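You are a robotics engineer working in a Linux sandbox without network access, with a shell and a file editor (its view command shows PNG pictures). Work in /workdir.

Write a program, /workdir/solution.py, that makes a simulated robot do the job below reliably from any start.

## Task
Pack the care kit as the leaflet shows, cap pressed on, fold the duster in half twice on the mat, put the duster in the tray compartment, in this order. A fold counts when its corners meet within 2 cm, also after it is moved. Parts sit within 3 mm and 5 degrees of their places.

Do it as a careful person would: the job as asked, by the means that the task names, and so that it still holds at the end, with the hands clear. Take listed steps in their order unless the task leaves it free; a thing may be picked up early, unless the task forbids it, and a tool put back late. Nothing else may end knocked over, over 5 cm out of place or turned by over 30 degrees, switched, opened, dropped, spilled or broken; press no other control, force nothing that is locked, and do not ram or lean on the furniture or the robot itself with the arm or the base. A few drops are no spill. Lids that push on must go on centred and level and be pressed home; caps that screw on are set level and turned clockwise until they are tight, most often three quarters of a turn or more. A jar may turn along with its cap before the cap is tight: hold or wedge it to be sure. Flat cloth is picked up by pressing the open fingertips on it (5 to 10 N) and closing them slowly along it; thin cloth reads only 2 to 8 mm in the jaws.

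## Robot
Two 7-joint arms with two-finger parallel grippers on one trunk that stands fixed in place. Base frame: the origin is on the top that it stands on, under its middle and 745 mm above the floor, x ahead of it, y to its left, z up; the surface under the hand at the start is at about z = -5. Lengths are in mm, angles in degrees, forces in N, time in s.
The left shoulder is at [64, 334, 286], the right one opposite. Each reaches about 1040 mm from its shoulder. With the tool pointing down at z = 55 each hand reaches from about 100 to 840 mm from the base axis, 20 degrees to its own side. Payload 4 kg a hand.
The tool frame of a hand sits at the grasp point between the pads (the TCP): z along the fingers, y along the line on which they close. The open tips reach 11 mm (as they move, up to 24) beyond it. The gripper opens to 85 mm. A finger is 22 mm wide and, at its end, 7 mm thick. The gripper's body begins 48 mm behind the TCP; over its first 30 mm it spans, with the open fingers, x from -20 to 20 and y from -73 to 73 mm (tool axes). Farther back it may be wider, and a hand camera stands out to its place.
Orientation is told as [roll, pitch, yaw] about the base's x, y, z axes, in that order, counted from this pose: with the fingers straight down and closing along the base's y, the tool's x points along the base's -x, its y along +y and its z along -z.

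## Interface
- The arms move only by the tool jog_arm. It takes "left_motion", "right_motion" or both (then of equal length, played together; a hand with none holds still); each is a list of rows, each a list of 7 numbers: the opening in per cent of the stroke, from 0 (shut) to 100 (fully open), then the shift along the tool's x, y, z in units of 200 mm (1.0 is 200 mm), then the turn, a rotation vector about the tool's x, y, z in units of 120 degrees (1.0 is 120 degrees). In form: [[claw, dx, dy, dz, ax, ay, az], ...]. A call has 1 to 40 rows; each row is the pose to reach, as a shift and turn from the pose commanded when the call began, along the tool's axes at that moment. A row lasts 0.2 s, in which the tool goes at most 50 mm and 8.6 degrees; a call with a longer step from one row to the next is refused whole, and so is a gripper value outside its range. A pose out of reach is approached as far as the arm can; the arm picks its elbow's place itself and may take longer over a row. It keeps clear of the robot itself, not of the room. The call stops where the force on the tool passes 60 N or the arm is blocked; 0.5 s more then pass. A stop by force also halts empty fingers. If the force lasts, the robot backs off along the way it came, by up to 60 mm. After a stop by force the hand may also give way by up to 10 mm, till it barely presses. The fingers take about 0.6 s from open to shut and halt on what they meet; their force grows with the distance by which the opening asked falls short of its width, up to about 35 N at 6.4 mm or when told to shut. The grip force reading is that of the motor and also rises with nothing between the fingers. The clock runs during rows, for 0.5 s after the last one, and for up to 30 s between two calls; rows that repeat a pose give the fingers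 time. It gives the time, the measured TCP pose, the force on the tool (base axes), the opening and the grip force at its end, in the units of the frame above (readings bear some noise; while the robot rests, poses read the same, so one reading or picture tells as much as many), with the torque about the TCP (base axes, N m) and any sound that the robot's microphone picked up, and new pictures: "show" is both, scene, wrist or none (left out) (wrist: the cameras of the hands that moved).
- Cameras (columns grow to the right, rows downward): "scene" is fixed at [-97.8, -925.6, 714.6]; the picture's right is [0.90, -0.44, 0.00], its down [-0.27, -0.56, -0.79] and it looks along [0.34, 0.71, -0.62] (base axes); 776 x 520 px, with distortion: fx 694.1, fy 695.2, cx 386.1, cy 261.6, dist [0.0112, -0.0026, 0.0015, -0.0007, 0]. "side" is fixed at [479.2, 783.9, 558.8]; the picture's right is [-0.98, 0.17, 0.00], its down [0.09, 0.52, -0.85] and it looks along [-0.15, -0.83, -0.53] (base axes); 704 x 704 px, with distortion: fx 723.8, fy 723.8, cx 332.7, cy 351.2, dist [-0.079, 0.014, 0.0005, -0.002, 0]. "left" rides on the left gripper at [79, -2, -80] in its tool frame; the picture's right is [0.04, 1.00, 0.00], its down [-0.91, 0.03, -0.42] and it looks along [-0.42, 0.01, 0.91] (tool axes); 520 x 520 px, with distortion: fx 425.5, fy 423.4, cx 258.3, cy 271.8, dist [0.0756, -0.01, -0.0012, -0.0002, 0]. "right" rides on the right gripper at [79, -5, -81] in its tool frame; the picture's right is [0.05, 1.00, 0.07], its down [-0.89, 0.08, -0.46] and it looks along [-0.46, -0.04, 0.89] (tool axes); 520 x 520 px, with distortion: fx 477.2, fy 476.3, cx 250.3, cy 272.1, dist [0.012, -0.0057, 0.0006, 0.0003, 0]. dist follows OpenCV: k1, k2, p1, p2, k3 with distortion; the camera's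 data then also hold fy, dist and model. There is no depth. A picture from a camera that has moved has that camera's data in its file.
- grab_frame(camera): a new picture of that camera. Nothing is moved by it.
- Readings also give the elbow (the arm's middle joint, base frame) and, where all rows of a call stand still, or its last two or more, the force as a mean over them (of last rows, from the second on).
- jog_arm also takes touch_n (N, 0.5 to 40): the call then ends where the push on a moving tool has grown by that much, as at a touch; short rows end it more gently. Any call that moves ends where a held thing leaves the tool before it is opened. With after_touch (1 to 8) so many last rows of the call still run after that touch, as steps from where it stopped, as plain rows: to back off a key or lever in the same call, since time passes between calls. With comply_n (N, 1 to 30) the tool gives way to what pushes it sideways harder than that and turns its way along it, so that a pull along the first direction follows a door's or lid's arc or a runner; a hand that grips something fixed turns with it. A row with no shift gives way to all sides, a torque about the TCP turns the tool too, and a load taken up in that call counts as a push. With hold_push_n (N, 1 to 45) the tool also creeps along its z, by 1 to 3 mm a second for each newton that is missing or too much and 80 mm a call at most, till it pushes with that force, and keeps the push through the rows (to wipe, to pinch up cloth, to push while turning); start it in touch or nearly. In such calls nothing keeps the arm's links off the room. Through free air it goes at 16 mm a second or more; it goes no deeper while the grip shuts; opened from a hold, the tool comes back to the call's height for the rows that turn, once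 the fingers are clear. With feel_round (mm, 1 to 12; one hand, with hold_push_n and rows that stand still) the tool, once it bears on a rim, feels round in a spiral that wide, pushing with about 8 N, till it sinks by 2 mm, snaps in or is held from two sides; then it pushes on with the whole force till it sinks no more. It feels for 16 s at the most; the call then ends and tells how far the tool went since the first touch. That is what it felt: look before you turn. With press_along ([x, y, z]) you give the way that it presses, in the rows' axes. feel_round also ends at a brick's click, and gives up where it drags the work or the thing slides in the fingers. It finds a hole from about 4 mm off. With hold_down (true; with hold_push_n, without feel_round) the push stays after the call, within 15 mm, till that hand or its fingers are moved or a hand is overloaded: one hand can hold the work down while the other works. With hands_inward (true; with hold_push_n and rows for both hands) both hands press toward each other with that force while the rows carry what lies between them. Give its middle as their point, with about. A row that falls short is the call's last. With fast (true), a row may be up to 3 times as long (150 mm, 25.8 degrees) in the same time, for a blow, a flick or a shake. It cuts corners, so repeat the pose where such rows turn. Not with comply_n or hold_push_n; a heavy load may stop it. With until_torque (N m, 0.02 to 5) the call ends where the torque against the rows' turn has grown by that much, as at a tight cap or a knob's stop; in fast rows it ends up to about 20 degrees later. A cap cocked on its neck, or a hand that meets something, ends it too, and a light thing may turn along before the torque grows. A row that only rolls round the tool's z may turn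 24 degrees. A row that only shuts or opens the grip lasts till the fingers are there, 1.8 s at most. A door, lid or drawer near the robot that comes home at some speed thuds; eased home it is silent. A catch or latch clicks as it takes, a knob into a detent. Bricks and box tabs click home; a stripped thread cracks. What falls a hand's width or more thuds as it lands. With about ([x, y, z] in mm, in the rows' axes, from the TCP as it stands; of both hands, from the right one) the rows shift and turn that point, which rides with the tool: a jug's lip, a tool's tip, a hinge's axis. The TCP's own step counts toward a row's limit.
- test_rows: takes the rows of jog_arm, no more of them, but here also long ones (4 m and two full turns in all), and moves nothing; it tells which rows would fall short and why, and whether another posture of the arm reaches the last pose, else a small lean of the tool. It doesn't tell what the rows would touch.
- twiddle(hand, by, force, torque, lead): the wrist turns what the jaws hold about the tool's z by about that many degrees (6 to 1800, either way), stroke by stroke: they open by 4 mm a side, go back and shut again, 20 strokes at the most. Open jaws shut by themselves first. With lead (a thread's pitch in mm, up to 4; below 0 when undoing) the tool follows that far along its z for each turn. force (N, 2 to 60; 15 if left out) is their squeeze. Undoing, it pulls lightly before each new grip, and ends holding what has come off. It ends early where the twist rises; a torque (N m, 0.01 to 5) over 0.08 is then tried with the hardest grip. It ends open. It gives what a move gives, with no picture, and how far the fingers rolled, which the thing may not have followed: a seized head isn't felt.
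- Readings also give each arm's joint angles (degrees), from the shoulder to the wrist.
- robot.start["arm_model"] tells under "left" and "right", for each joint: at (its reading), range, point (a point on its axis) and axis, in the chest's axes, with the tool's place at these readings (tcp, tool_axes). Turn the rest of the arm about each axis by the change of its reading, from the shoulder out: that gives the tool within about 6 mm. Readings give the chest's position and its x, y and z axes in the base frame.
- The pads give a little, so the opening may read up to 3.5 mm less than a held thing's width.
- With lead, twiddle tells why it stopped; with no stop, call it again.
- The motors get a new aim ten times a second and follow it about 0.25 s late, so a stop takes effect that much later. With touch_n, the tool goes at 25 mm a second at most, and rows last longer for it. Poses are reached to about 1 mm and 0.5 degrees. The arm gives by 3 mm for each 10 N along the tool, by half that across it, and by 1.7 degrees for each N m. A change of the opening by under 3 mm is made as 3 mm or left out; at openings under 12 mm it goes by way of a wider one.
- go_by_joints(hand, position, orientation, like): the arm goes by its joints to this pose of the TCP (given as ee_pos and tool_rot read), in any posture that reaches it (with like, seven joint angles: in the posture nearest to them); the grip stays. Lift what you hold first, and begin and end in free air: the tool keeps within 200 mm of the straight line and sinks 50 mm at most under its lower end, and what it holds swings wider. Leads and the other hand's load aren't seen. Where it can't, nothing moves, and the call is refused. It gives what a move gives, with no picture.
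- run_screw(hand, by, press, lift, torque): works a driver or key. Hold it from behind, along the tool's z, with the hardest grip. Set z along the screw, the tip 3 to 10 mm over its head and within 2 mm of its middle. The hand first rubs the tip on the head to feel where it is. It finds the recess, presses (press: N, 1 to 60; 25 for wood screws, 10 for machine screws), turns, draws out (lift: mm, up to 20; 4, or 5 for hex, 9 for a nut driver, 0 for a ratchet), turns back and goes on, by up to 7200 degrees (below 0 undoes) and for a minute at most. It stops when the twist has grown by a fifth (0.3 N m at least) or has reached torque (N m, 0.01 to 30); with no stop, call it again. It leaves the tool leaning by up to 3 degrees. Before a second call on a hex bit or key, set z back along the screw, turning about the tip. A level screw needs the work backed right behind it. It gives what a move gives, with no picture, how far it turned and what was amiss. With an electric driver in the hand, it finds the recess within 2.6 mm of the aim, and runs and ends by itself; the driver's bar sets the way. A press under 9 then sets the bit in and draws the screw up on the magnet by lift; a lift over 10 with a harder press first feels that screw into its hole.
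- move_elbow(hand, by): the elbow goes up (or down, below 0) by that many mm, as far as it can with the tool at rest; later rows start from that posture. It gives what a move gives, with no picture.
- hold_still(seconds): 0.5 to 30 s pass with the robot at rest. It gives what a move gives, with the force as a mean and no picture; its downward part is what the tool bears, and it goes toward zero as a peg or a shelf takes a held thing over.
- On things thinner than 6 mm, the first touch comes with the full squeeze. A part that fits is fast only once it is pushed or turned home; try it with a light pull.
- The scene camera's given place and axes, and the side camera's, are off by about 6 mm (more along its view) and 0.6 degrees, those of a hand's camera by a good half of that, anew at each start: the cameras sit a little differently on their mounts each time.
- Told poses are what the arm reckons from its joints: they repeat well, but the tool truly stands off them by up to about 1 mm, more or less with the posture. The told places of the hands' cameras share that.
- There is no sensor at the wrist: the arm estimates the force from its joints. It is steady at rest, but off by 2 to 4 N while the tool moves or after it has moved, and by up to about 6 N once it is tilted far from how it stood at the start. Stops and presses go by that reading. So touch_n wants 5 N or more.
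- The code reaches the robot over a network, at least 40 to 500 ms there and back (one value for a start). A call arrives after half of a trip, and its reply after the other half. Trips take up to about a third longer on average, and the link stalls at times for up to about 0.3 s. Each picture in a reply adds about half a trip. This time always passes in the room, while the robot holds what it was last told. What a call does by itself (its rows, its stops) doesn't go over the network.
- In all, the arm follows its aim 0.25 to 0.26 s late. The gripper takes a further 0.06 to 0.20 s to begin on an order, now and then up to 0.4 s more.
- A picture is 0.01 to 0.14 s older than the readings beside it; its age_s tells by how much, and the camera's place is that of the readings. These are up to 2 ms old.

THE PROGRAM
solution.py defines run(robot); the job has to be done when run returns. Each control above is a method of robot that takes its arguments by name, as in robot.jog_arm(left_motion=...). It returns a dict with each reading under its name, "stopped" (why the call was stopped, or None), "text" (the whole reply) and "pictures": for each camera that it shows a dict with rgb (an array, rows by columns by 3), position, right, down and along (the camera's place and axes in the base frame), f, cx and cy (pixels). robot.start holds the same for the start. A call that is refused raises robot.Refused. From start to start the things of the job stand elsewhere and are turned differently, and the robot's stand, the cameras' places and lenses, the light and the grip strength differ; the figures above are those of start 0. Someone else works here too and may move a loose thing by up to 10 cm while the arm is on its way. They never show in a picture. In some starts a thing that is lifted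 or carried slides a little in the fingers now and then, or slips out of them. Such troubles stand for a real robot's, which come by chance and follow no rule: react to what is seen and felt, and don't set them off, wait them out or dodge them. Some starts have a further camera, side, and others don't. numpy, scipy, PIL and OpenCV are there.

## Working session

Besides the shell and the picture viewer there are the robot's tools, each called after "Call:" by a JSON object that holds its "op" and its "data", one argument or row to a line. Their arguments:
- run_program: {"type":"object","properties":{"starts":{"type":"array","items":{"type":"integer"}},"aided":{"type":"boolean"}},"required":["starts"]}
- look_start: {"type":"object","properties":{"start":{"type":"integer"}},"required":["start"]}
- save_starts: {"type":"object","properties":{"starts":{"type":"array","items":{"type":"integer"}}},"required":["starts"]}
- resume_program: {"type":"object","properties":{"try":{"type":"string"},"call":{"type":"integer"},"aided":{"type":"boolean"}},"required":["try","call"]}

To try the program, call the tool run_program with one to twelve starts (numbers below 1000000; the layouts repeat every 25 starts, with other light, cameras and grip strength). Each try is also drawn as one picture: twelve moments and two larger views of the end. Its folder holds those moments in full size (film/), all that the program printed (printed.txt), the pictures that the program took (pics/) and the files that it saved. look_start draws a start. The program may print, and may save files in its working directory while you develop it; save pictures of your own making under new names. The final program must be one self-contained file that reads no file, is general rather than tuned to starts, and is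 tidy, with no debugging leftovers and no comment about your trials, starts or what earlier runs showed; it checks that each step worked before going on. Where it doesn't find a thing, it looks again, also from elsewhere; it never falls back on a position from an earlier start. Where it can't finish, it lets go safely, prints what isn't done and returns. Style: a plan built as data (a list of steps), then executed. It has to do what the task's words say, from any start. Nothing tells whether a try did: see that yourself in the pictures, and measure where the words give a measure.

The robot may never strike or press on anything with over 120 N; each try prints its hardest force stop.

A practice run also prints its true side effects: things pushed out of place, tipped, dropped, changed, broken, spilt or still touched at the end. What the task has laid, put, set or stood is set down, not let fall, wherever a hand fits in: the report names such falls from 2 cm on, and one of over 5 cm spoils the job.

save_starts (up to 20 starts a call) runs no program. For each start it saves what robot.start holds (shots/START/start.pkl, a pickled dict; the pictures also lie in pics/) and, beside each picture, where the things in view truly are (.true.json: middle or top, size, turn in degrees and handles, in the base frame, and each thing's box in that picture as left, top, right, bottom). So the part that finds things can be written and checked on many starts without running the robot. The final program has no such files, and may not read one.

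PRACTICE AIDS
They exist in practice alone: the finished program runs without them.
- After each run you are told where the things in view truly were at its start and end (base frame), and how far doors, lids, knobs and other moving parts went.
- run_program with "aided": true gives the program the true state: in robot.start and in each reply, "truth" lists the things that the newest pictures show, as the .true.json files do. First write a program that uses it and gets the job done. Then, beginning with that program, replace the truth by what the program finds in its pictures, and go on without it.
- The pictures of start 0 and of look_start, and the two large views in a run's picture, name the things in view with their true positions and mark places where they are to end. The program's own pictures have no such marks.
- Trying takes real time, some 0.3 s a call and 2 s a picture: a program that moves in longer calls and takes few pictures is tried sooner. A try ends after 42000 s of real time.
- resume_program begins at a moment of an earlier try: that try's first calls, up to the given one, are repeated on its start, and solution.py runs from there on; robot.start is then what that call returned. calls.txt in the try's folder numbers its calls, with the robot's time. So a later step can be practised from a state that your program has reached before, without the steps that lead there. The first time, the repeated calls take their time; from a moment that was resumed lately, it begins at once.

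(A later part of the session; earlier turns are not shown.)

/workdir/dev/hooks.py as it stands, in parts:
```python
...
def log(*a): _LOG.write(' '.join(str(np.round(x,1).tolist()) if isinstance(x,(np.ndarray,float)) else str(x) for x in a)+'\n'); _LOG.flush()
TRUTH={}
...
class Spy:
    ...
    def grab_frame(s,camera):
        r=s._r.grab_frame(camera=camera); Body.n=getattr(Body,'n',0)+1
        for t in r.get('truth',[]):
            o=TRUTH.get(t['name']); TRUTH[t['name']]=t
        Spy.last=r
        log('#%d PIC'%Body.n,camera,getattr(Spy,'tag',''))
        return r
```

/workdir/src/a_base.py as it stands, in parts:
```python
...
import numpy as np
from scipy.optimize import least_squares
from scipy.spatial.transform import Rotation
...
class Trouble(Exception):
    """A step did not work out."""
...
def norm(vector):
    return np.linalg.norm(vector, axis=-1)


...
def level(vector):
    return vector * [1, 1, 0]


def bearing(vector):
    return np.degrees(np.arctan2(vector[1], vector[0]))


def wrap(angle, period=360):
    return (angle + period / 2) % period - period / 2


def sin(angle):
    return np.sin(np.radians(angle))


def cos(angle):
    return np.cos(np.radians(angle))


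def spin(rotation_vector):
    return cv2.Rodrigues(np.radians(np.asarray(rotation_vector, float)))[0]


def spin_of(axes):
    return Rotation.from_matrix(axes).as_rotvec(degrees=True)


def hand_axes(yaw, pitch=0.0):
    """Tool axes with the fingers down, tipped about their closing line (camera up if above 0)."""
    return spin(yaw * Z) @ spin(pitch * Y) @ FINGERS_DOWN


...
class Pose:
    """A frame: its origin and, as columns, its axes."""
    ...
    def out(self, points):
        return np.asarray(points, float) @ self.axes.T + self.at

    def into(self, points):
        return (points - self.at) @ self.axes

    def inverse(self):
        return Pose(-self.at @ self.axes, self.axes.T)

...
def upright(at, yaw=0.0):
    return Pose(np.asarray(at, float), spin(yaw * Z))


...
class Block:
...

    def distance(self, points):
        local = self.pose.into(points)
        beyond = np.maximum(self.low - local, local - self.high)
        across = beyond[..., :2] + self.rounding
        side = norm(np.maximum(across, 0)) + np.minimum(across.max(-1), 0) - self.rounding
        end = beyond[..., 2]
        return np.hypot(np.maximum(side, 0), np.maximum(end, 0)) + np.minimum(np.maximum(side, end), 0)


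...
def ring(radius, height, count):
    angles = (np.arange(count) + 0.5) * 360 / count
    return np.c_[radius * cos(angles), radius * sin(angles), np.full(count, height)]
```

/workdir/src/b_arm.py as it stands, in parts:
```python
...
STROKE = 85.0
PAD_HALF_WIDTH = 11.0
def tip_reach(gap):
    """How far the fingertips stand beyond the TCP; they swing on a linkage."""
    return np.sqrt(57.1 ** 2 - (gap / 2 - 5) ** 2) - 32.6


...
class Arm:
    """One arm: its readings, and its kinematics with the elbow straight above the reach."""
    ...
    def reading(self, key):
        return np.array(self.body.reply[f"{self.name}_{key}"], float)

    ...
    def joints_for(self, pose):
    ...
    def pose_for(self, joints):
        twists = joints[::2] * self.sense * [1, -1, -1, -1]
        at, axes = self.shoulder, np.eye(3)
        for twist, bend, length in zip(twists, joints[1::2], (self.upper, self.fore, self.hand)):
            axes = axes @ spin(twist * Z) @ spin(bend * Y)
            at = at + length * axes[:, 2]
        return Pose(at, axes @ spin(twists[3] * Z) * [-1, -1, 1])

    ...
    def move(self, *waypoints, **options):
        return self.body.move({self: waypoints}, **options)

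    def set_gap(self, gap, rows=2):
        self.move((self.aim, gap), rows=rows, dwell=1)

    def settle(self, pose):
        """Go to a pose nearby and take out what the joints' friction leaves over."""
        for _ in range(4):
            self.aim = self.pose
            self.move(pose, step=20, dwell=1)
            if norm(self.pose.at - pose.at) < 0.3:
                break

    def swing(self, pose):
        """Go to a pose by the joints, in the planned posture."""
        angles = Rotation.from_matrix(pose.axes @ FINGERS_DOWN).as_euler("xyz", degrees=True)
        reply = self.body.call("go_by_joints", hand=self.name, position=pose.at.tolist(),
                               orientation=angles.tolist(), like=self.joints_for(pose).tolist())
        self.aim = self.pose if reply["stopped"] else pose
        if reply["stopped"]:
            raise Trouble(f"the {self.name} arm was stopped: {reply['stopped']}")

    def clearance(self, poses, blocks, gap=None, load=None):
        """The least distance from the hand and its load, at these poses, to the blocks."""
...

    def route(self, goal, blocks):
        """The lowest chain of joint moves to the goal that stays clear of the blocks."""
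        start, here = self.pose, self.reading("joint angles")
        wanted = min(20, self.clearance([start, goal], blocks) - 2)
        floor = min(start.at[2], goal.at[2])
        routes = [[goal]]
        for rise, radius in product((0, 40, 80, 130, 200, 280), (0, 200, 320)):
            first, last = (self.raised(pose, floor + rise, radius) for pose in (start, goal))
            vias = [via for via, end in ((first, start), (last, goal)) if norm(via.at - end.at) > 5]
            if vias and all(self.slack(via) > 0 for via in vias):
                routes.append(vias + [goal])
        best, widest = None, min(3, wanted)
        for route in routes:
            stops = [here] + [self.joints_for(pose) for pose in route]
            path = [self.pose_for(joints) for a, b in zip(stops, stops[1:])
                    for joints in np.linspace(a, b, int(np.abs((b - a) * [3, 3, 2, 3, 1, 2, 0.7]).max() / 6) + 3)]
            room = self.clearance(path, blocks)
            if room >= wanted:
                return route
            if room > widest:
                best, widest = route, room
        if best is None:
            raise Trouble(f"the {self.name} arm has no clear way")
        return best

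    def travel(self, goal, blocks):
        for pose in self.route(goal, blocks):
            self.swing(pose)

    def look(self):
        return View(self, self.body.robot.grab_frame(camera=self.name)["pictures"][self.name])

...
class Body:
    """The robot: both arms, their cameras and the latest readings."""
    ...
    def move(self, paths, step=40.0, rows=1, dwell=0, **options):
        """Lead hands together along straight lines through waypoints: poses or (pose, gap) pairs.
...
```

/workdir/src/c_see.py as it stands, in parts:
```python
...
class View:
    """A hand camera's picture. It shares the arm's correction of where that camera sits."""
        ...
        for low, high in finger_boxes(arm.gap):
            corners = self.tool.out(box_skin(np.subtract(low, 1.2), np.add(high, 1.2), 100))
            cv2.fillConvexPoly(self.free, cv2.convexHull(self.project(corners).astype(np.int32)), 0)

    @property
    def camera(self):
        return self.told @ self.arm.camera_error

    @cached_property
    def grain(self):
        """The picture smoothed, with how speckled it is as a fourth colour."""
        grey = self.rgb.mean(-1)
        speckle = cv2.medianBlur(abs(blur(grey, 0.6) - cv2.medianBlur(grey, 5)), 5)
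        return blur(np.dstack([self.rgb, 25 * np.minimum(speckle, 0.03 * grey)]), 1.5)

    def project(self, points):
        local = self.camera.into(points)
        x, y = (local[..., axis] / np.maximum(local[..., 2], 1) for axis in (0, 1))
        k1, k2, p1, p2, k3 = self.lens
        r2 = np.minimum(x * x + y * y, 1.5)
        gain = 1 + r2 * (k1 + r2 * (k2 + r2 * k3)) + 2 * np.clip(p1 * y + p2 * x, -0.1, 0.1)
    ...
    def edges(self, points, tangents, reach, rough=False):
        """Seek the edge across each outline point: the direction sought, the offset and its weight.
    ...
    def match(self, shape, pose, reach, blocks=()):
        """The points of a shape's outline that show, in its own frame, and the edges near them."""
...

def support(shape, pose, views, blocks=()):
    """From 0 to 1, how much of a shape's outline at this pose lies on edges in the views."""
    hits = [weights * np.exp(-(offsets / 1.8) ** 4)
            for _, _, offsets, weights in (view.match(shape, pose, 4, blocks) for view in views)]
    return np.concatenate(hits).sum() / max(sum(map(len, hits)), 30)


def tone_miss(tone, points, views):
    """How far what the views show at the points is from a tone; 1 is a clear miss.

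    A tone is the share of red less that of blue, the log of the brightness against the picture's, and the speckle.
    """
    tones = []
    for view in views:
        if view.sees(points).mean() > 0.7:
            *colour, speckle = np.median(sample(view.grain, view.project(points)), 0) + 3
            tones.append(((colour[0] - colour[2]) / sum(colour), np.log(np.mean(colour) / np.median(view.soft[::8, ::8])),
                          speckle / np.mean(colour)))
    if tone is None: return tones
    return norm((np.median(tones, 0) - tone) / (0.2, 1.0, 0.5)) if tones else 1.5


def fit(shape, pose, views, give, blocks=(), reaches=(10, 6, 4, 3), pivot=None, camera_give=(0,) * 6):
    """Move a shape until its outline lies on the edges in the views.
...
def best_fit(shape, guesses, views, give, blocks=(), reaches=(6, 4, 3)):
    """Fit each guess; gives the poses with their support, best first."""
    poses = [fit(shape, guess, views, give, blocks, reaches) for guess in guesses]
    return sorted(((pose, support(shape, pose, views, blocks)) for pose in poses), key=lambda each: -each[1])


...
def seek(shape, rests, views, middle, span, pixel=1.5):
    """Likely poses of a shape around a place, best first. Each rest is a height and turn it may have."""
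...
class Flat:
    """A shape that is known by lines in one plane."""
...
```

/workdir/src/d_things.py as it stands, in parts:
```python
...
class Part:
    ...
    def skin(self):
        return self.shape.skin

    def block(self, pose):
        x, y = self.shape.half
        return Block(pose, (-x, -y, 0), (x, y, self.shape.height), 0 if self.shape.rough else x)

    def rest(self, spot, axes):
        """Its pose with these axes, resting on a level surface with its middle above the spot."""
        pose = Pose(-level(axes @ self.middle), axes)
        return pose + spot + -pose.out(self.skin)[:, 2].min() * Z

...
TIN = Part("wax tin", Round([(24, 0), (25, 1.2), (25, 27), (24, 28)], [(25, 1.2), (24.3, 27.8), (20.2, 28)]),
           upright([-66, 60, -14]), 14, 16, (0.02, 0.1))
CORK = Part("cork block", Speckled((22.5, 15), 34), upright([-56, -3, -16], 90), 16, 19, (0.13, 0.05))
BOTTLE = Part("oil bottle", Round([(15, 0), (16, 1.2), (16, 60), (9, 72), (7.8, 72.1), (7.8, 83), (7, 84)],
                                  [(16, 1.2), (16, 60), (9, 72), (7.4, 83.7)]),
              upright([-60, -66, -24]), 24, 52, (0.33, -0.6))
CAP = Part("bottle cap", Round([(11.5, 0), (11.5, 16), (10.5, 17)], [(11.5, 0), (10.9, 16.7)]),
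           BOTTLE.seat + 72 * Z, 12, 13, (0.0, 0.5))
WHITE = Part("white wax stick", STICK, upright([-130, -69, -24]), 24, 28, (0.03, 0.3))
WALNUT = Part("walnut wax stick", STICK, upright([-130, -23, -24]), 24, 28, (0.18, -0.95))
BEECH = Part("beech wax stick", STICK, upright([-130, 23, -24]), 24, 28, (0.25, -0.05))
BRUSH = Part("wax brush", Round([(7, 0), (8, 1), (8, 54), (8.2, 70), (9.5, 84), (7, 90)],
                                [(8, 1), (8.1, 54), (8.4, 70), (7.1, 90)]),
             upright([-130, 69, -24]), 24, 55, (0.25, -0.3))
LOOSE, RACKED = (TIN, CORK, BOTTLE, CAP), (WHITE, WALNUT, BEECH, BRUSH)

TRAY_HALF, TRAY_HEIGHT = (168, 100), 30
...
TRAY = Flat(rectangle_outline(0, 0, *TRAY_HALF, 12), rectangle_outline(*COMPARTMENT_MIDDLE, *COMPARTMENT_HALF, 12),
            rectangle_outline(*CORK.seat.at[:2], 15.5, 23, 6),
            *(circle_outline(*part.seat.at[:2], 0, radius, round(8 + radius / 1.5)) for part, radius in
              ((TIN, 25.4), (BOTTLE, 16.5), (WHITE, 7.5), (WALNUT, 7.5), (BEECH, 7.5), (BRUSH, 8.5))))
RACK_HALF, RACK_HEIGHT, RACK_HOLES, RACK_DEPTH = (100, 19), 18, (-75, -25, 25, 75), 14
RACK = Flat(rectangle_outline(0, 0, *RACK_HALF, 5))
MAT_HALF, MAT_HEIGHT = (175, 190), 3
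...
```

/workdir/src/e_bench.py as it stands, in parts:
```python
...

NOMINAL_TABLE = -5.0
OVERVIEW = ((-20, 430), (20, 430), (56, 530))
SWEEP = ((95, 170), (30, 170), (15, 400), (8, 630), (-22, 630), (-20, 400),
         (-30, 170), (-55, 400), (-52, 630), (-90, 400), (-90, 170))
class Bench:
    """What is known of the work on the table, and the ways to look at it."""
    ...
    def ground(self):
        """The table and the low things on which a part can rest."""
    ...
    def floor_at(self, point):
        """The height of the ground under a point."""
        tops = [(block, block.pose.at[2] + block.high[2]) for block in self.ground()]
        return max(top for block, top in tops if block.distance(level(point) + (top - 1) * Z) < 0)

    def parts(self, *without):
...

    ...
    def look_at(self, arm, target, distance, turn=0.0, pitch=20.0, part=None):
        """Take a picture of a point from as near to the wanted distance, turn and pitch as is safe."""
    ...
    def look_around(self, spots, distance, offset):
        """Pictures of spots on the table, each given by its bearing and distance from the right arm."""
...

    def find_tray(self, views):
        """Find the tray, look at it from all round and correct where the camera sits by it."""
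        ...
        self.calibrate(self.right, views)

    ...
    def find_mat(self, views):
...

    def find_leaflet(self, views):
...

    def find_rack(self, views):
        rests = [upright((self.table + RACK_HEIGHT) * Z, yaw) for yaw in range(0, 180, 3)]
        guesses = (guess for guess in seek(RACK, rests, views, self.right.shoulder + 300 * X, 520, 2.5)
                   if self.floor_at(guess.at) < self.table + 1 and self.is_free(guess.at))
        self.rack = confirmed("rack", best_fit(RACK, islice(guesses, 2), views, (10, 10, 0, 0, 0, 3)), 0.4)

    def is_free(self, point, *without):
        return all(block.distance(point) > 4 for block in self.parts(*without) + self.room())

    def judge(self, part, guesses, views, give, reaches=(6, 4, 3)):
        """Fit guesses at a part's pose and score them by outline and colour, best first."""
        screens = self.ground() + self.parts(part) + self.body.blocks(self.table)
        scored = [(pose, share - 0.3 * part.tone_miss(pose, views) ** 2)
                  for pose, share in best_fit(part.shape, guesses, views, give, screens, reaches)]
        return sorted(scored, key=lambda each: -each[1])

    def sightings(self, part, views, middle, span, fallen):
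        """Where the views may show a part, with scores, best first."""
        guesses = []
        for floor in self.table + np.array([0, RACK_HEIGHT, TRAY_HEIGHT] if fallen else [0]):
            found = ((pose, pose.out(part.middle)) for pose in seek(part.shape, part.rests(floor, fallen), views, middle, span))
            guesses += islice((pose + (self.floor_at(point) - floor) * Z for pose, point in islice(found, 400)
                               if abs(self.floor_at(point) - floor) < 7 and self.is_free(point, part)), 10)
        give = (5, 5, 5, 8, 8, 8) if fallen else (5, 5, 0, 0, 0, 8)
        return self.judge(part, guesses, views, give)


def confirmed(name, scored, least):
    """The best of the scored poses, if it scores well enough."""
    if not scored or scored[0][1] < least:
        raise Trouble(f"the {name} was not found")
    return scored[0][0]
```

```bash
cd /workdir && python3 - <<'F'
s=open('src/d_things.py').read()
for a,b in (("(0.02, 0.1))","(0.0, 0.2, 0.15))"),("(0.13, 0.05))","(0.12, 0.15, 0.75))"),("(0.33, -0.6))","(0.33, -0.55, 0.3))"),("(0.0, 0.5))","(0.0, 0.5, 0.1))"),("(0.03, 0.3))","(0.03, 0.3, 0.15))"),("(0.18, -0.95))","(0.18, -0.9, 0.3))"),("(0.25, -0.05))","(0.25, -0.05, 0.2))"),("(0.25, -0.3))","(0.25, -0.3, 0.2))")):
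    assert a in s; s=s.replace(a,b)
s=s.replace("RACK = Flat(","RACK_TONE = (0.0, -0.3, 0.25)\nRACK = Flat(")
s=s.replace('''    def rest(self''','''    def flipped(self, pose):
        """The pose with its ends changed over."""
        return pose @ Pose(2 * self.middle, spin(180 * Y))

    def rest(self''')
s=s.replace("LOOSE, RACKED = (TIN, CORK, BOTTLE, CAP), (WHITE, WALNUT, BEECH, BRUSH)","LOOSE, RACKED = (TIN, CORK, BOTTLE, CAP), (WHITE, WALNUT, BEECH, BRUSH)\nEITHER_END_UP = (CORK, WHITE, WALNUT, BEECH)")
open('src/d_things.py','w').write(s)

s=open('src/c_see.py').read()
a=s.index('def support'); b=s.index('def tone_miss')
s=s[:a]+'''def hits(shape, pose, views, blocks=()):
    """From 0 to 1, how well each point of a shape's outline at this pose lies on an edge in the views."""
    matches = (view.match(shape, pose, 4, blocks) for view in views)
    return np.concatenate([[]] + [weights * np.exp(-(offsets / 1.8) ** 4) for _, _, offsets, weights in matches])


def support(shape, pose, views, blocks=()):
    """The share of a shape's outline that lies on edges."""
    found = hits(shape, pose, views, blocks)
    return found.sum() / max(len(found), 30)


'''+s[b:]
open('src/c_see.py','w').write(s)

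s=open('src/e_bench.py').read()
a=s.index('    def find_rack'); b=s.index('def confirmed')
s=s[:a]+'''    def find_rack(self, views):
        rests = [upright((self.table + RACK_HEIGHT) * Z, yaw) for yaw in range(0, 180, 3)]
        taken = self.ground()[1:] + self.room()
        guesses = (guess for guess in seek(RACK, rests, views, self.right.shoulder + 300 * X, 520, 2.5)[:200]
                   if all(block.distance(guess.out(RACK.points) - 16 * Z).min() > 3 for block in taken)
                   and tone_miss(RACK_TONE, guess.out(0.75 * RACK.points), views) < 0.9)
        self.rack = confirmed("rack", best_fit(RACK, islice(guesses, 3), views, (10, 10, 0, 0, 0, 3)), 0.4)

    def read_rack(self):
        """See which part stands in which hole of the rack."""
        across = wrap(self.rack.yaw + 90 - bearing(self.rack.at - self.right.shoulder), 180)
        views = [view for turn in (across, across - np.copysign(150, across))
                 for view in self.look_at(self.right, self.rack.at + 20 * Z, 310, turn, 0)]
        self.rack = fit(RACK, self.rack, views, (3, 3, 0, 0, 0, 2), reaches=(5, 3))
        holes = [self.rack @ upright([hole, 0, -RACK_DEPTH]) for hole in RACK_HOLES]
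        table = [[self.judge(part, [hole], views, (1.5, 1.5, 0.5, 0, 0, 0))[0] for hole in holes] for part in RACKED]
        order = linear_sum_assignment([[score for _, score in row] for row in table], maximize=True)[1]
        for part, row, hole in zip(RACKED, table, order):
            if row[hole][1] > LIKELY:
                self.places[part] = row[hole][0]

    def is_free(self, point, *without):
        return all(block.distance(point) > 4 for block in self.parts(*without) + self.room())

    def screens(self, part):
        """What may hide a part."""
        return self.ground() + self.parts(part, BOTTLE if part is CAP else part) + self.body.blocks(self.table)

    def judge(self, part, guesses, views, give, reaches=(6, 4, 3)):
        """Fit guesses at a part's pose and score them by outline and colour, the best attested first."""
        screens, scored = self.screens(part), []
        for guess in guesses:
            pose = fit(part.shape, guess, views, give, screens, reaches)
            found = hits(part.shape, pose, views, screens)
            score = found.sum() / max(len(found), 30) - 0.3 * part.tone_miss(pose, views) ** 2
            scored.append((score * len(found) ** 0.4, pose, score))
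        return [each[1:] for each in sorted(scored, key=lambda each: -each[0])]

    def sightings(self, part, views, middle, span, fallen):
        """Where the views may show a part, with scores, best first."""
        guesses = []
        for floor in self.table + np.array([0, RACK_HEIGHT, TRAY_HEIGHT] if fallen else [0]):
            poses = seek(part.shape, part.rests(floor, fallen), views, middle, span)[:400]
            rises = ((pose, self.floor_at(pose.out(part.middle)) - floor) for pose in poses
                     if self.is_free(pose.out(part.middle), part) and part.tone_miss(pose, views) < 1.3)
            guesses += islice((pose + rise * Z for pose, rise in rises if abs(rise) < 7), 8)
        return self.judge(part, guesses, views, (5, 5, 4, 8, 8, 8) if fallen else (5, 5, 0, 0, 0, 8))

    def confirm(self, part, guess):
        """Look from two sides whether a part is about at this pose, and if so note just how."""
        views = [view for turn in (-55, 55)
                 for view in self.look_at(self.right, guess.out(part.middle), 250, turn, -5, part)]
        if not views:
            return False
        pose, score = self.judge(part, [guess, part.flipped(guess)], views, (4, 4, 3, 5, 5, 5), (12, 8, 5, 3))[0]
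        if score > LIKELY:
            self.places[part] = pose
        return score > LIKELY

    def search(self, part, near=None):
        """Look for a part that is not where it was: first round a place, then all over the table."""
        self.places.pop(part, None)
        self.searching = True
        for offset in (None, 0, 17)[near is None:]:
            if offset is None:
                middle, span = level(near) + self.table * Z, 230
                views = [view for turn in (-70, 0, 70) for view in self.look_at(self.right, middle, 420, turn, 14)]
            else:
                views, middle, span = self.look_around(SWEEP, 440, offset), self.right.shoulder + 300 * X, 520
            for guess, score in self.sightings(part, views, middle, span, True)[:3]:
                if score > LIKELY / 2 and self.confirm(part, guess):
                    self.searching = False
                    return
        raise Trouble(f"the {part.name} was not found")


'''+s[b:]
s=s.replace("NOMINAL_TABLE = -5.0\n","NOMINAL_TABLE = -5.0\nLIKELY = 0.42\n")
s+='''def find_furniture(bench, attempt):
    """Find the tray, the mat and the leaflet."""
    park(bench, bench.left)
    views = bench.look_around(OVERVIEW, 600, (0, -18, 14)[attempt % 3])
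    bench.find_tray(views)
    bench.find_mat(views)
    bench.find_leaflet(views)


def find_parts(bench, attempt):
    """Find the rack and all the parts of the kit."""
    bench.rack, bench.places = None, {}
    views = bench.look_around(SWEEP, 440, (0, 17, -12)[attempt % 3])
    bench.find_rack(views)
    bench.read_rack()
    for part in LOOSE + RACKED:
        if part not in bench.places:
            sightings = bench.sightings(part, views, bench.right.shoulder + 300 * X, 520, False)
            if not any(score > LIKELY / 2 and bench.confirm(part, guess) for guess, score in sightings[:2]):
                bench.search(part)
                bench.searching = True
    bench.searching = False


def park(bench, arm):
    """Put a hand out of the way, high up in front of its own shoulder."""
    azimuth = -20 * np.sign(arm.shoulder[1])
    arm.travel(Pose(arm.shoulder + spin(azimuth * Z) @ X * 150 + 165 * Z, hand_axes(azimuth + 180)), bench.blocks(arm))


'''
open('src/e_bench.py','w').write(s)

s=open('src/b_arm.py').read()
s=s.replace('''            stops = [here] + [self.joints_for(pose) for pose in route]
            path = [self.pose_for(joints) for a, b in zip(stops, stops[1:])
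                    for joints in np.linspace(a, b, int(np.abs((b - a) * [3, 3, 2, 3, 1, 2, 0.7]).max() / 6) + 3)]
            room = self.clearance(path, blocks)
''','''            stops = [here] + [self.joints_for(pose) for pose in route]
            room = self.clearance([pose for a, b in zip(stops, stops[1:]) for pose in self.sweep(a, b)], blocks)
''')
s=s.replace('''    def route(self''','''    def sweep(self, start, end):
        """The tool's poses while the joints go evenly from one set of angles to another."""
        count = int(np.abs((end - start) * [3, 3, 2, 3, 1, 2, 0.8]).max() / 6) + 3
        return [self.pose_for(joints) for joints in np.linspace(start, end, count)]

    def route(self''')
s=s.replace('''        for pose in self.route(goal, blocks):
            self.swing(pose)
''','''        """Go to a pose by a clear way; a load is carried slowly."""
        for pose in self.route(goal, blocks):
            if len(self.load):
                if self.move(*self.sweep(self.joints_for(self.aim), self.joints_for(pose))[1:], step=22):
                    continue
                self.check()
            self.swing(pose)
''')
s=s.replace('''        if reply["stopped"]:
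            raise Trouble(f"the {self.name} arm was stopped: {reply['stopped']}")
''','''        self.check()

    def check(self):
        if self.body.reply["stopped"]:
            raise Trouble(f"the {self.name} arm was stopped: {self.body.reply['stopped']}")
''')
s=s.replace('''            self.move(pose, step=20, dwell=1)
''','''            self.move(pose, step=20, dwell=1)
            self.check()
''')
open('src/b_arm.py','w').write(s)
F
sed -i 's/from scipy.optimize import least_squares/from scipy.optimize import least_squares, linear_sum_assignment/' src/a_base.py
cat > src/f_pack.py <<'F'
# ---------------------------------------------------------------------------------------------
# Packing
# ---------------------------------------------------------------------------------------------

PICK_MARGIN, DROP_MARGIN = 14, 8
PECKS = np.vstack([np.zeros(3), ring(1.0, 0, 6), ring(1.9, 0, 11)])


@dataclass(frozen=True)
class Transfer:
    """A way to move a part: its poses before and after, and the tool's pose in the part's frame."""
    cost: float
    source: Pose
    target: Pose
    grip: Pose


def width_in(part, grip):
    """How wide a part is between the fingers."""
    return 2 * part.shape.half[int(abs(grip.axes[1, 1]) > 0.5)]


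def fingertips(tool, gap):
    return tool.out([(x, y, tip_reach(gap)) for x in (-PAD_HALF_WIDTH, PAD_HALF_WIDTH) for y in (-gap / 2, gap / 2)])


def grip_on(bench, part, pose, yaw, pitch):
    """The tool's pose in a part's frame that holds it by its upper end, with the tips off the ground."""
    axes = hand_axes(yaw, pitch)
    width = width_in(part, Pose(Z, axes))
    beyond_middle = part.middle[2] - part.overlap + 10 * abs(cos(pitch)) + PAD_HALF_WIDTH * abs(sin(pitch))
    pads = part.middle + np.sign(90 - abs(pitch)) * beyond_middle * Z
    tool = pose @ Pose(pads - axes[:, 2] * (tip_reach(width) - 10), axes)
    short = bench.floor_at(pose.out(pads)) + 1.5 - fingertips(tool, width)[:, 2].min()
    return pose.inverse() @ (tool + max(short, 0) * Z)


def site_cost(arm, tool, gap, blocks, rise):
    """How awkward it is to bring the tool straight down to a pose; infinite if it can't be done."""
    lean = np.degrees(np.arctan2(tool.axes[2, 0], -tool.axes[2, 2]))
    if abs(tool.axes[2, 1]) > 0.2 or not -48 < lean < 62:
        return np.inf
    poses = [tool + height * Z for height in np.linspace(0, rise, 3)]
    slack = min(map(arm.slack, poses))
    if slack < 1:
        return np.inf
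    lowest = fingertips(tool, gap)[:, 2].min()
    room = arm.clearance(poses, [block for block in blocks if block.top > lowest - 0.5], gap, np.empty((0, 3)))
    if room < 1:
        return np.inf
    twist, bend, roll = abs(arm.joints_for(tool)[4:])
    return (2 * max(0, 8 - slack) + 0.3 * max(0, 14 - room) ** 2 + 0.3 * abs(lean)
            + 0.15 * twist + max(0, 15 - bend) + 0.05 * roll)


def turns_of(part, pose):
    """The poses in which a part looks the same, turned about its own axis."""
    if part.shape.rough:
        return [pose, pose @ upright(np.zeros(3), 180)]
    return [pose @ upright(np.zeros(3), bearing(pose.axes[2]) + yaw) for yaw in range(0, 360, 10)]


def plan_transfer(bench, part, source, target):
    """The handiest way to take a part from one pose to another in one grip, if there is one."""
    arm, best = bench.right, Transfer(np.inf, source, target, None)
    rise = part.overlap + 30
    at_source, at_target = bench.blocks(arm, part), bench.blocks(arm, part, BOTTLE if part is CAP else part)
    sources = [source, part.flipped(source)] if part in EITHER_END_UP else [source]
    for pitch in sorted(range(-180, 180, 5), key=abs):
        for end_up, yaw in product(sources, (0, 90) if part.shape.rough else (0,)):
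            if target.axes[2, 2] > 0.9 and (0.6 * abs(pitch) >= best.cost or abs(pitch) > 60):
                continue
            width = width_in(part, upright(Z, yaw))
            picks = [(pose, grip_on(bench, part, pose, yaw, pitch)) for pose in turns_of(part, end_up)
                     if abs((pose.axes @ hand_axes(yaw))[2, 1]) < 0.2]
            costs = [site_cost(arm, pose @ grip, width + PICK_MARGIN, at_source, rise) for pose, grip in picks]
            if min(costs, default=np.inf) < best.cost:
                pose, grip = picks[np.argmin(costs)]
                for goal in turns_of(part, target):
                    cost = min(costs) + site_cost(arm, goal @ grip + 4 * Z, width + DROP_MARGIN, at_target, rise)
                    if cost < best.cost:
                        best = Transfer(cost, pose, goal, grip)
    return best if best.grip else None


def free_spot(bench, part):
    """A bare place on the table between the parts' places and the right arm's reach."""
    blocks = bench.ground()[1:] + bench.parts(part) + bench.room()
    spots = [bench.tray.out([x, y, -TRAY_HEIGHT]) for x in range(-260, 170, 20) for y in range(-300, 110, 20)]
    return max(spots, key=lambda spot: min(80, *(block.distance(spot + Z) for block in blocks))
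               - 0.15 * abs(norm(level(spot - bench.right.shoulder)) - 400) - 0.1 * norm(spot - bench.tray.at))


def plan_detour(bench, part, source):
    """A way to put a part down on the table so that it is easier to pack from there."""
    spot, seat = free_spot(bench, part), bench.tray @ part.seat
    inward = bearing(bench.right.shoulder - spot)
    rests = [part.rest(spot, spin((inward + yaw) * Z) @ spin(tip * Y) @ spin(90 * Z))
             for tip, yaw in ((0, 0), (0, 90), (90, 0), (90, 180))]
    for rest in rests:
        transfer = plan_transfer(bench, part, source, rest)
        if transfer:
            return transfer
    raise Trouble(f"the {part.name} lies where it can't be gripped")


def approach(bench, part, transfer):
    """Bring the open hand over a part and see that it is still there. Gives its pose, if it is."""
    arm, width = bench.right, width_in(part, transfer.grip)
    above = transfer.source @ transfer.grip + (part.overlap + 30) * Z
    arm.set_gap(width + PICK_MARGIN)
    arm.travel(above, bench.blocks(arm))
    arm.move(above)
    up = abs(transfer.source.axes[2])
    give = np.r_[4 - 3.3 * up, 0.7 + 4 * up]
    pose, score = bench.judge(part, [transfer.source], [arm.look()], give, (16, 10, 6, 4))[0]
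    return pose if score > LIKELY - 0.1 else None


def shut_on(arm, part, width):
    arm.move((arm.aim, width), (arm.aim, width - 6), (arm.aim, 0), rows=2, dwell=2)
    if abs(arm.gap + 1.5 - width) > 4.5:
        raise Trouble(f"the fingers did not shut on the {part.name}")


def grip_seen(part, grip, view, blocks=()):
    """The grip on a held part as a picture shows it: the part may have slid or swung between the pads."""
    tool, across = view.tool, abs(grip.axes[:, 1])
    give = np.r_[(1.3, 1.3, 5) * (1 - across) + 0.3, 4 * across + 0.4]
    pivot = grip.out((tip_reach(width_in(part, grip)) - 12) * Z)
    guesses = [tool @ grip.inverse() + -slide * Z for slide in (0, 4, 8, 13)]
    poses = [fit(part.shape, guess, [view], give, blocks, (14, 8, 5, 3), pivot) for guess in guesses]
    shares = [support(part.shape, pose, [view], blocks) - 0.02 * index for index, pose in enumerate(poses)]
    return poses[np.argmax(shares)].inverse() @ tool if max(shares) > 0.35 else grip


def pull_out(bench, part, grip):
    """Lift a gripped part; one that sits tight is worked loose."""
    arm, start = bench.right, bench.right.aim
    arm.move(start + 7 * Z, step=3, dwell=1)
    if arm.pose.at[2] < start.at[2] + 4.5:
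        for rise in range(7, 31, 4):
            arm.move(*[start @ grip.inverse() @ upright(0 * Z, 12 * (-1) ** k) @ grip + (rise + k * 0.67) * Z
                       for k in range(6)], start + (rise + 4) * Z, dwell=1)
            if arm.pose.at[2] > arm.aim.at[2] - 1:
                break
    arm.move(start + 45 * Z, step=12)
    arm.check()
    return grip


def pick(bench, part, pose, grip):
    """Take a part from above and lift it. Gives the grip on it."""
    arm, tool = bench.right, pose @ grip
    arm.settle(Pose(level(tool.at) + arm.aim.at[2] * Z, tool.axes))
    if not arm.move(tool, step=5, touch_n=9) and arm.pose.at[2] > tool.at[2] + 3:
        raise Trouble(f"the fingers met something above the {part.name}")
    shut_on(arm, part, width_in(part, grip))
    del bench.places[part]
    arm.load = grip.into(part.skin[::3])
    grip = pull_out(bench, part, grip)
    return grip_seen(part, grip, arm.look(), bench.ground())


def hover(bench, part, target, grip, height):
    """Hold a part over its seat and see again how both lie. Gives the seat's pose and the grip."""
    arm = bench.right
    arm.settle(target @ grip + (part.depth + height) * Z)
    view = arm.look()
    if arm.gap < width_in(part, grip) - 6:
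        raise Trouble(f"the {part.name} slipped out of the fingers")
    grip = grip_seen(part, grip, view)
    screens = bench.parts() + [part.block(view.tool @ grip.inverse())]
    tray = fit(TRAY, bench.tray, [view], (5, 5, 0.3, 0, 0, 0.7), screens, (16, 8, 4, 3), level(part.seat.at))
    if support(TRAY, tray, [view], screens) < 0.4:
        raise Trouble("the tray is not where it was")
    target, bench.tray = tray @ bench.tray.inverse() @ target, tray
    return target, grip


def insert(bench, part, target, grip):
    """Lower a held part into its seat; where it lands on the rim, try again a little aside."""
    arm = bench.right
    arm.travel(target @ grip + (part.depth + 30) * Z, bench.blocks(arm))
    for height in (24, 5):
        target, grip = hover(bench, part, target, grip, height)
    home, clear = target @ grip, part.depth + 3.5
    lowest = max(-3, bench.tray.at[2] + 1.5 - fingertips(home, arm.gap)[:, 2].min())
    for aside in PECKS:
        arm.settle(home + aside + clear * Z)
        arm.move(home + aside + lowest * Z, step=1.5, touch_n=6)
        height = arm.pose.at[2] - home.at[2]
        if height < part.depth - 4.5:
            return
        clear = max(height, part.depth - 1) + 2.5
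    arm.move(arm.aim + 15 * Z)
    raise Trouble(f"the {part.name} did not go into its seat")


def release(bench, rise):
    """Open the right hand a little and take it straight up."""
    arm = bench.right
    arm.load = np.empty((0, 3))
    arm.set_gap(arm.gap + DROP_MARGIN, 3)
    arm.move(arm.aim + rise * Z, step=15)


def set_down(bench, part, target, grip):
    """Put a held part down on the table."""
    arm = bench.right
    arm.travel(target @ grip + 30 * Z, bench.blocks(arm))
    arm.move(target @ grip + -4 * Z, step=2.5, touch_n=6)
    release(bench, part.overlap + 30)
    bench.places[part] = target


def press_home(bench, part, most):
    """Press on a part in its seat with the shut fingertips, harder and harder until it snaps or the most."""
    arm, top = bench.right, bench.places[part].out(2 * part.middle)
    blocks = bench.blocks(arm, part)
    tools = [Pose(top + tip_reach(0) * Z, hand_axes(yaw)) for yaw in range(0, 360, 15)]
    tool = min(tools, key=lambda tool: site_cost(arm, tool + -8 * Z, 0, blocks, 40))
    arm.set_gap(0)
    arm.travel(tool + 25 * Z, bench.blocks(arm))
    arm.settle(tool + 8 * Z)
    arm.move(tool + -(part.depth + 3) * Z, step=2, touch_n=7)
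    push(arm, most)
    arm.move(tool + 30 * Z, step=10)


def push(arm, most):
    """Bear down in small steps until something snaps or the force is reached, then ease off."""
    for _ in range(14):
        arm.move(arm.aim + -2 * Z, step=1, dwell=1)
        if "snap" in arm.body.reply["text"] or arm.reading("force")[2] > most:
            break
    arm.move(arm.pose, step=3)


def proud_by(bench, part):
    """How far a part stands above its place in the tray; None if it is not in its seat."""
    arm, seat = bench.right, bench.tray @ part.seat
    arm.set_gap(STROKE)
    views = [view for turn in (-50, 50) for view in bench.look_at(arm, seat.out(2 * part.middle), 220, turn, -15, part)]
    screens = bench.parts(part) + [part.block(seat)]
    bench.tray = fit(TRAY, bench.tray, views, (5, 5, 0.3, 0, 0, 1), screens, (14, 8, 4, 3))
    seat = bench.tray @ part.seat
    guesses = [seat + rise * Z for rise in np.arange(0, part.depth, 4)]
    pose, score = bench.judge(part, guesses, views, (0.6, 0.6, 3, 1, 1, 1))[0]
    if score < LIKELY - 0.1:
        return None
    bench.places[part] = pose
    return pose.at[2] - seat.at[2]


def pack(bench, attempt, part):
    """Take a part to its seat in the tray and see that it is home."""
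    arm = bench.right
    if part not in bench.places:
        arm.set_gap(STROKE)
        bench.search(part, arm.pose.at)
    direct = plan_transfer(bench, part, bench.places[part], bench.tray @ part.seat)
    transfer = direct or plan_detour(bench, part, bench.places[part])
    pose = approach(bench, part, transfer)
    if pose is None:
        del bench.places[part]
        raise Trouble(f"the {part.name} is not where it was")
    try:
        grip = pick(bench, part, pose, transfer.grip)
        if not direct:
            set_down(bench, part, transfer.target, grip)
            raise Trouble(f"the {part.name} had to be turned first")
        insert(bench, part, transfer.target, grip)
    except Trouble:
        bench.places.pop(part, None)
        if len(arm.load) and arm.gap > 8:
            set_down(bench, part, pose, transfer.grip)
        else:
            release(bench, 40)
        raise
    if part is CAP:
        push(arm, 20)
    release(bench, part.overlap + 30)
    for force in (30, 45, 52, None):
        proud = proud_by(bench, part)
        if proud is None:
            raise Trouble(f"the {part.name} is not in its seat")
        if proud < 1.2:
            bench.packed.append(part)
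            return
        if force:
            press_home(bench, part, force)
    raise Trouble(f"the {part.name} does not go home")


F
cat > src/z_plan.py <<'F'
# ---------------------------------------------------------------------------------------------
# The plan
# ---------------------------------------------------------------------------------------------

@dataclass(frozen=True)
class Step:
    """A step of the job. Its action checks its own outcome and raises Trouble if that is not right."""
    name: str
    action: object
    arguments: tuple = ()
    attempts: int = 3


PLAN = [
    Step("find the tray, the mat and the leaflet", find_furniture),
    Step("find the parts of the kit", find_parts),
    *(Step(f"pack the {part.name}", pack, (part,), 8) for part in LOOSE + RACKED),
]


def carry_out(bench, step):
    for attempt in range(step.attempts):
        try:
            step.action(bench, attempt, *step.arguments)
            return True
        except Trouble as trouble:
            print(f"{step.name}: {trouble}")
    return False


def run(robot):
    bench = Bench(robot)
    for index, step in enumerate(PLAN):
        if not carry_out(bench, step):
            print("Not done:", "; ".join(step.name for step in PLAN[index:]))
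            return
F
python3 - <<'F'
s=open('/workdir/src/a_base.py').read()
s=s.replace('''    def distance(self, points):''','''    @cached_property
    def top(self):
        return self.pose.out(list(product(*zip(self.low, self.high))))[:, 2].max()

    def distance(self, points):''')
open('/workdir/src/a_base.py','w').write(s)
F
cat > dev/hooks2.py <<'F'

import builtins, traceback, sys
DATA=[]; TN={p:('small wax tin' if p is TIN else p.name) for p in LOOSE+RACKED}
def print(*a): log('REP !!',*[str(x)[:230] for x in a])
def _stack(): return '/'.join(f.name for f in traceback.extract_stack()[:-2] if f.name not in('<module>','run','carry_out','_run','w','_look','<genexpr>','look_at','_co','_judge') and 'solution' in f.filename)
def _look(self):
    Spy.tag=_stack(); p=self.body.robot.grab_frame(camera=self.name)['pictures'][self.name]
    DATA.append(dict(tag=Spy.tag,n=Body.n,pic={**p,'rgb':cv2.imencode('.png',p['rgb'])[1]},truth=Spy.last.get('truth'),hand=self.name,cam=(self.camera_error.at,self.camera_error.axes),
        reply={k:v for k,v in self.body.reply.items() if k.startswith(('left_','right_'))}))
    return View(self,p)
Arm.look=_look
def terr(part,pose):
    t=TRUTH.get(TN[part])
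    return (pose.out(part.middle)-t['centre'],'tilt',round(np.degrees(np.arccos(np.clip(pose.axes[2,2],-1,1)))),t['tilt']) if t else (pose.out(part.middle),'tilt',round(np.degrees(np.arccos(np.clip(pose.axes[2,2],-1,1)))))
def trace(o,name,f):
    g=o[name] if isinstance(o,dict) else getattr(o,name)
    def w(*a,**k):
        t=time.process_time(); r=g(*a,**k); log('TR',name,*f(r,*a,**k),'(%.1fs)'%(time.process_time()-t)); return r
    o.__setitem__(name,w) if isinstance(o,dict) else setattr(o,name,w)
G_=globals()
trace(Bench,'judge',lambda r,b,p,*a:(_stack().split('/')[-2:],p.name,[round(float(x[1]),2) for x in r[:3]],*(terr(p,r[0][0]) if r else ())))
trace(G_,'plan_transfer',lambda r,b,p,*a:(p.name,)+((r.cost,'pitch',round(np.degrees(np.arctan2(r.grip.axes[2,0],-r.grip.axes[2,2])))) if r else (None,)))
trace(G_,'grip_seen',lambda r,p,g,v,*a:(p.name,(g@r.inverse()).at,spin_of((g@r.inverse()).axes),round(support(p.shape,v.tool@r.inverse(),[v]),2)*100,*terr(p,v.tool@r.inverse())))
trace(G_,'proud_by',lambda r,b,p:(p.name,r,TRUTH and TRUTH[TN[p]]['foot_top_z'][0]-TRUTH['wooden tray']['foot_top_z'][1]-p.seat.at[2]))
def _P(p): return None if p is None else (p.at,p.axes)
def dump_state(b):
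    return dict(n=Body.n,**{k:_P(getattr(b,k)) for k in('tray','mat','rack','leaflet')},places={p.name:_P(q) for p,q in b.places.items()},packed=[p.name for p in b.packed],cam=[_P(b.left.camera_error),_P(b.right.camera_error)],searching=b.searching,tcp=b.right.pose.at)
def load_state(b,s):
    N={p.name:p for p in TN}
    for k in('tray','mat','rack','leaflet'): setattr(b,k,s[k] and Pose(*s[k]))
    b.places={N[k]:Pose(*v) for k,v in s['places'].items()}; b.packed=[N[k] for k in s['packed']]; b.searching=s['searching']
    b.left.camera_error,b.right.camera_error=[Pose(*c) for c in s['cam']]
STATES={}
_carry=carry_out
def _co(b,step):
    STATES[step.name]=dump_state(b); log('REP STEP',step.name,'#%d'%Body.n); return _carry(b,step)
carry_out=_co
_run=run
def run(robot):
    try: _run(Spy(robot))
    except Exception: log('REP CRASH',traceback.format_exc()[-900:])
    finally: pickle.dump(DATA,open('data.pkl','wb')); pickle.dump(STATES,open('states.pkl','wb')); log('REP END')
F
./mk.sh src/[a-z]_*.py dev/hooks.py dev/hooks2.py && python3 -m pyflakes solution.py; cd /tmp && python3 -c "exec(open('/workdir/solution.py').read())"
```

```text
python3.13: No module named pyflakes
```

Call:
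{"op": "run_program", "data": {
  "starts": [24,21],
  "aided": true
}}

```text
start 24: the program ran to its end; ended at 412 s after 248 calls; force stops 0; side effects: none; picture: runs/033_start24/film.png
truly, at the start (base frame, mm): small wax tin middle [454.0, -326.0, 6.0], turned -38.0 degrees; cork block middle [390.0, -493.0, 9.0], turned -175.0 degrees; oil bottle middle [381.0, -287.0, 34.0], turned 4.0 degrees; wax brush middle [269.0, -361.0, 41.0], turned -93.0 degrees; beech wax stick middle [319.0, -363.0, 26.0], turned -93.0 degrees; walnut wax stick middle [219.0, -358.0, 26.0], turned -93.0 degrees; white wax stick middle [369.0, -366.0, 26.0], turned -93.0 degrees; bottle cap middle [3.0, -241.0, 0.0], turned 21.0 degrees; duster middle [369.0, 156.0, -4.0], its own corners [[217.0, 274.0, -5.0], [245.0, 6.0, -5.0], [522.0, 35.0, -5.0], [493.0, 305.0, -5.0]], 99% lying open; mat top [371.0, 185.0, -5.0], turned -93.0 degrees; tray compartment top [433.0, -139.0, -2.0], turned -91.0 degrees; leaflet middle [655.0, -35.0, 124.0], turned -93.0 degrees; wooden tray middle [363.0, -137.0, 7.0], turned -91.0 degrees
truly, at the end (base frame, mm): small wax tin middle [298.0, -76.0, 22.0], turned 14.0 degrees; cork block middle [306.0, -140.0, 21.0], turned -91.0 degrees; oil bottle middle [300.0, -202.0, 40.0], turned 46.0 degrees; wax brush middle [269.0, -361.0, 41.0], turned -93.0 degrees; beech wax stick middle [319.0, -363.0, 26.0], turned -93.0 degrees; walnut wax stick middle [219.0, -358.0, 26.0], turned -93.0 degrees; white wax stick middle [369.0, -366.0, 26.0], turned -93.0 degrees; bottle cap middle [3.0, -241.0, 0.0], turned 21.0 degrees; duster middle [369.0, 156.0, -4.0], its own corners [[217.0, 274.0, -5.0], [245.0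, 6.0, -5.0], [522.0, 35.0, -5.0], [493.0, 305.0, -5.0]], 99% lying open; mat top [371.0, 185.0, -5.0], turned -93.0 degrees; tray compartment top [432.0, -141.0, -2.0], turned -92.0 degrees; wooden tray middle [362.0, -139.0, 7.0], turned -92.0 degrees; leaflet middle [655.0, -35.0, 124.0], turned -93.0 degrees

start 21: the program ran to its end; ended at 757 s after 440 calls; force stops 0; side effects: none; picture: runs/033_start21/film.png
truly, at the start (base frame, mm): small wax tin middle [402.0, -576.0, 9.0], turned -110.0 degrees; cork block middle [722.0, -370.0, 12.0], turned -97.0 degrees; oil bottle middle [710.0, -221.0, 37.0], turned -122.0 degrees; wax brush middle [594.0, -456.0, 44.0], turned -45.0 degrees; beech wax stick middle [664.0, -385.0, 29.0], turned -45.0 degrees; walnut wax stick middle [629.0, -420.0, 29.0], turned -45.0 degrees; white wax stick middle [559.0, -492.0, 29.0], turned -45.0 degrees; bottle cap middle [683.0, -489.0, 3.0], turned -124.0 degrees; duster middle [285.0, -27.0, -1.0], its own corners [[93.0, -50.0, -2.0], [303.0, -220.0, -2.0], [478.0, -5.0, -2.0], [267.0, 166.0, -2.0]], 100% lying open; mat top [254.0, -17.0, -2.0], turned -45.0 degrees; tray compartment top [520.0, -190.0, 1.0], turned -45.0 degrees; leaflet middle [599.0, 54.0, 128.0], turned -44.0 degrees; wooden tray middle [470.0, -239.0, 10.0], turned -45.0 degrees
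truly, at the end (base frame, mm): small wax tin middle [381.0, -243.0, 25.0], turned -56.0 degrees; cork block middle [434.0, -282.0, 24.0], turned 135.0 degrees; oil bottle middle [475.0, -329.0, 43.0], turned -149.0 degrees; wax brush middle [330.0, -283.0, 46.0], turned -8.0 degrees; beech wax stick middle [362.0, -315.0, 31.0], turned -34.0 degrees; walnut wax stick middle [396.0, -348.0, 31.0], turned -67.0 degrees; white wax stick middle [428.0, -380.0, 31.0], turned -56.0 degrees; bottle cap middle [475.0, -329.0, 82.0], turned -100.0 degrees; duster middle [285.0, -27.0, -1.0], its own corners [[93.0, -50.0, -2.0], [303.0, -220.0, -2.0], [478.0, -5.0, -2.0], [267.0, 166.0, -2.0]], 100% lying open; mat top [254.0, -17.0, -2.0], turned -45.0 degrees; tray compartment top [520.0, -190.0, 1.0], turned -45.0 degrees; wooden tray middle [471.0, -240.0, 10.0], turned -45.0 degrees; leaflet middle [599.0, 54.0, 128.0], turned -44.0 degrees
```

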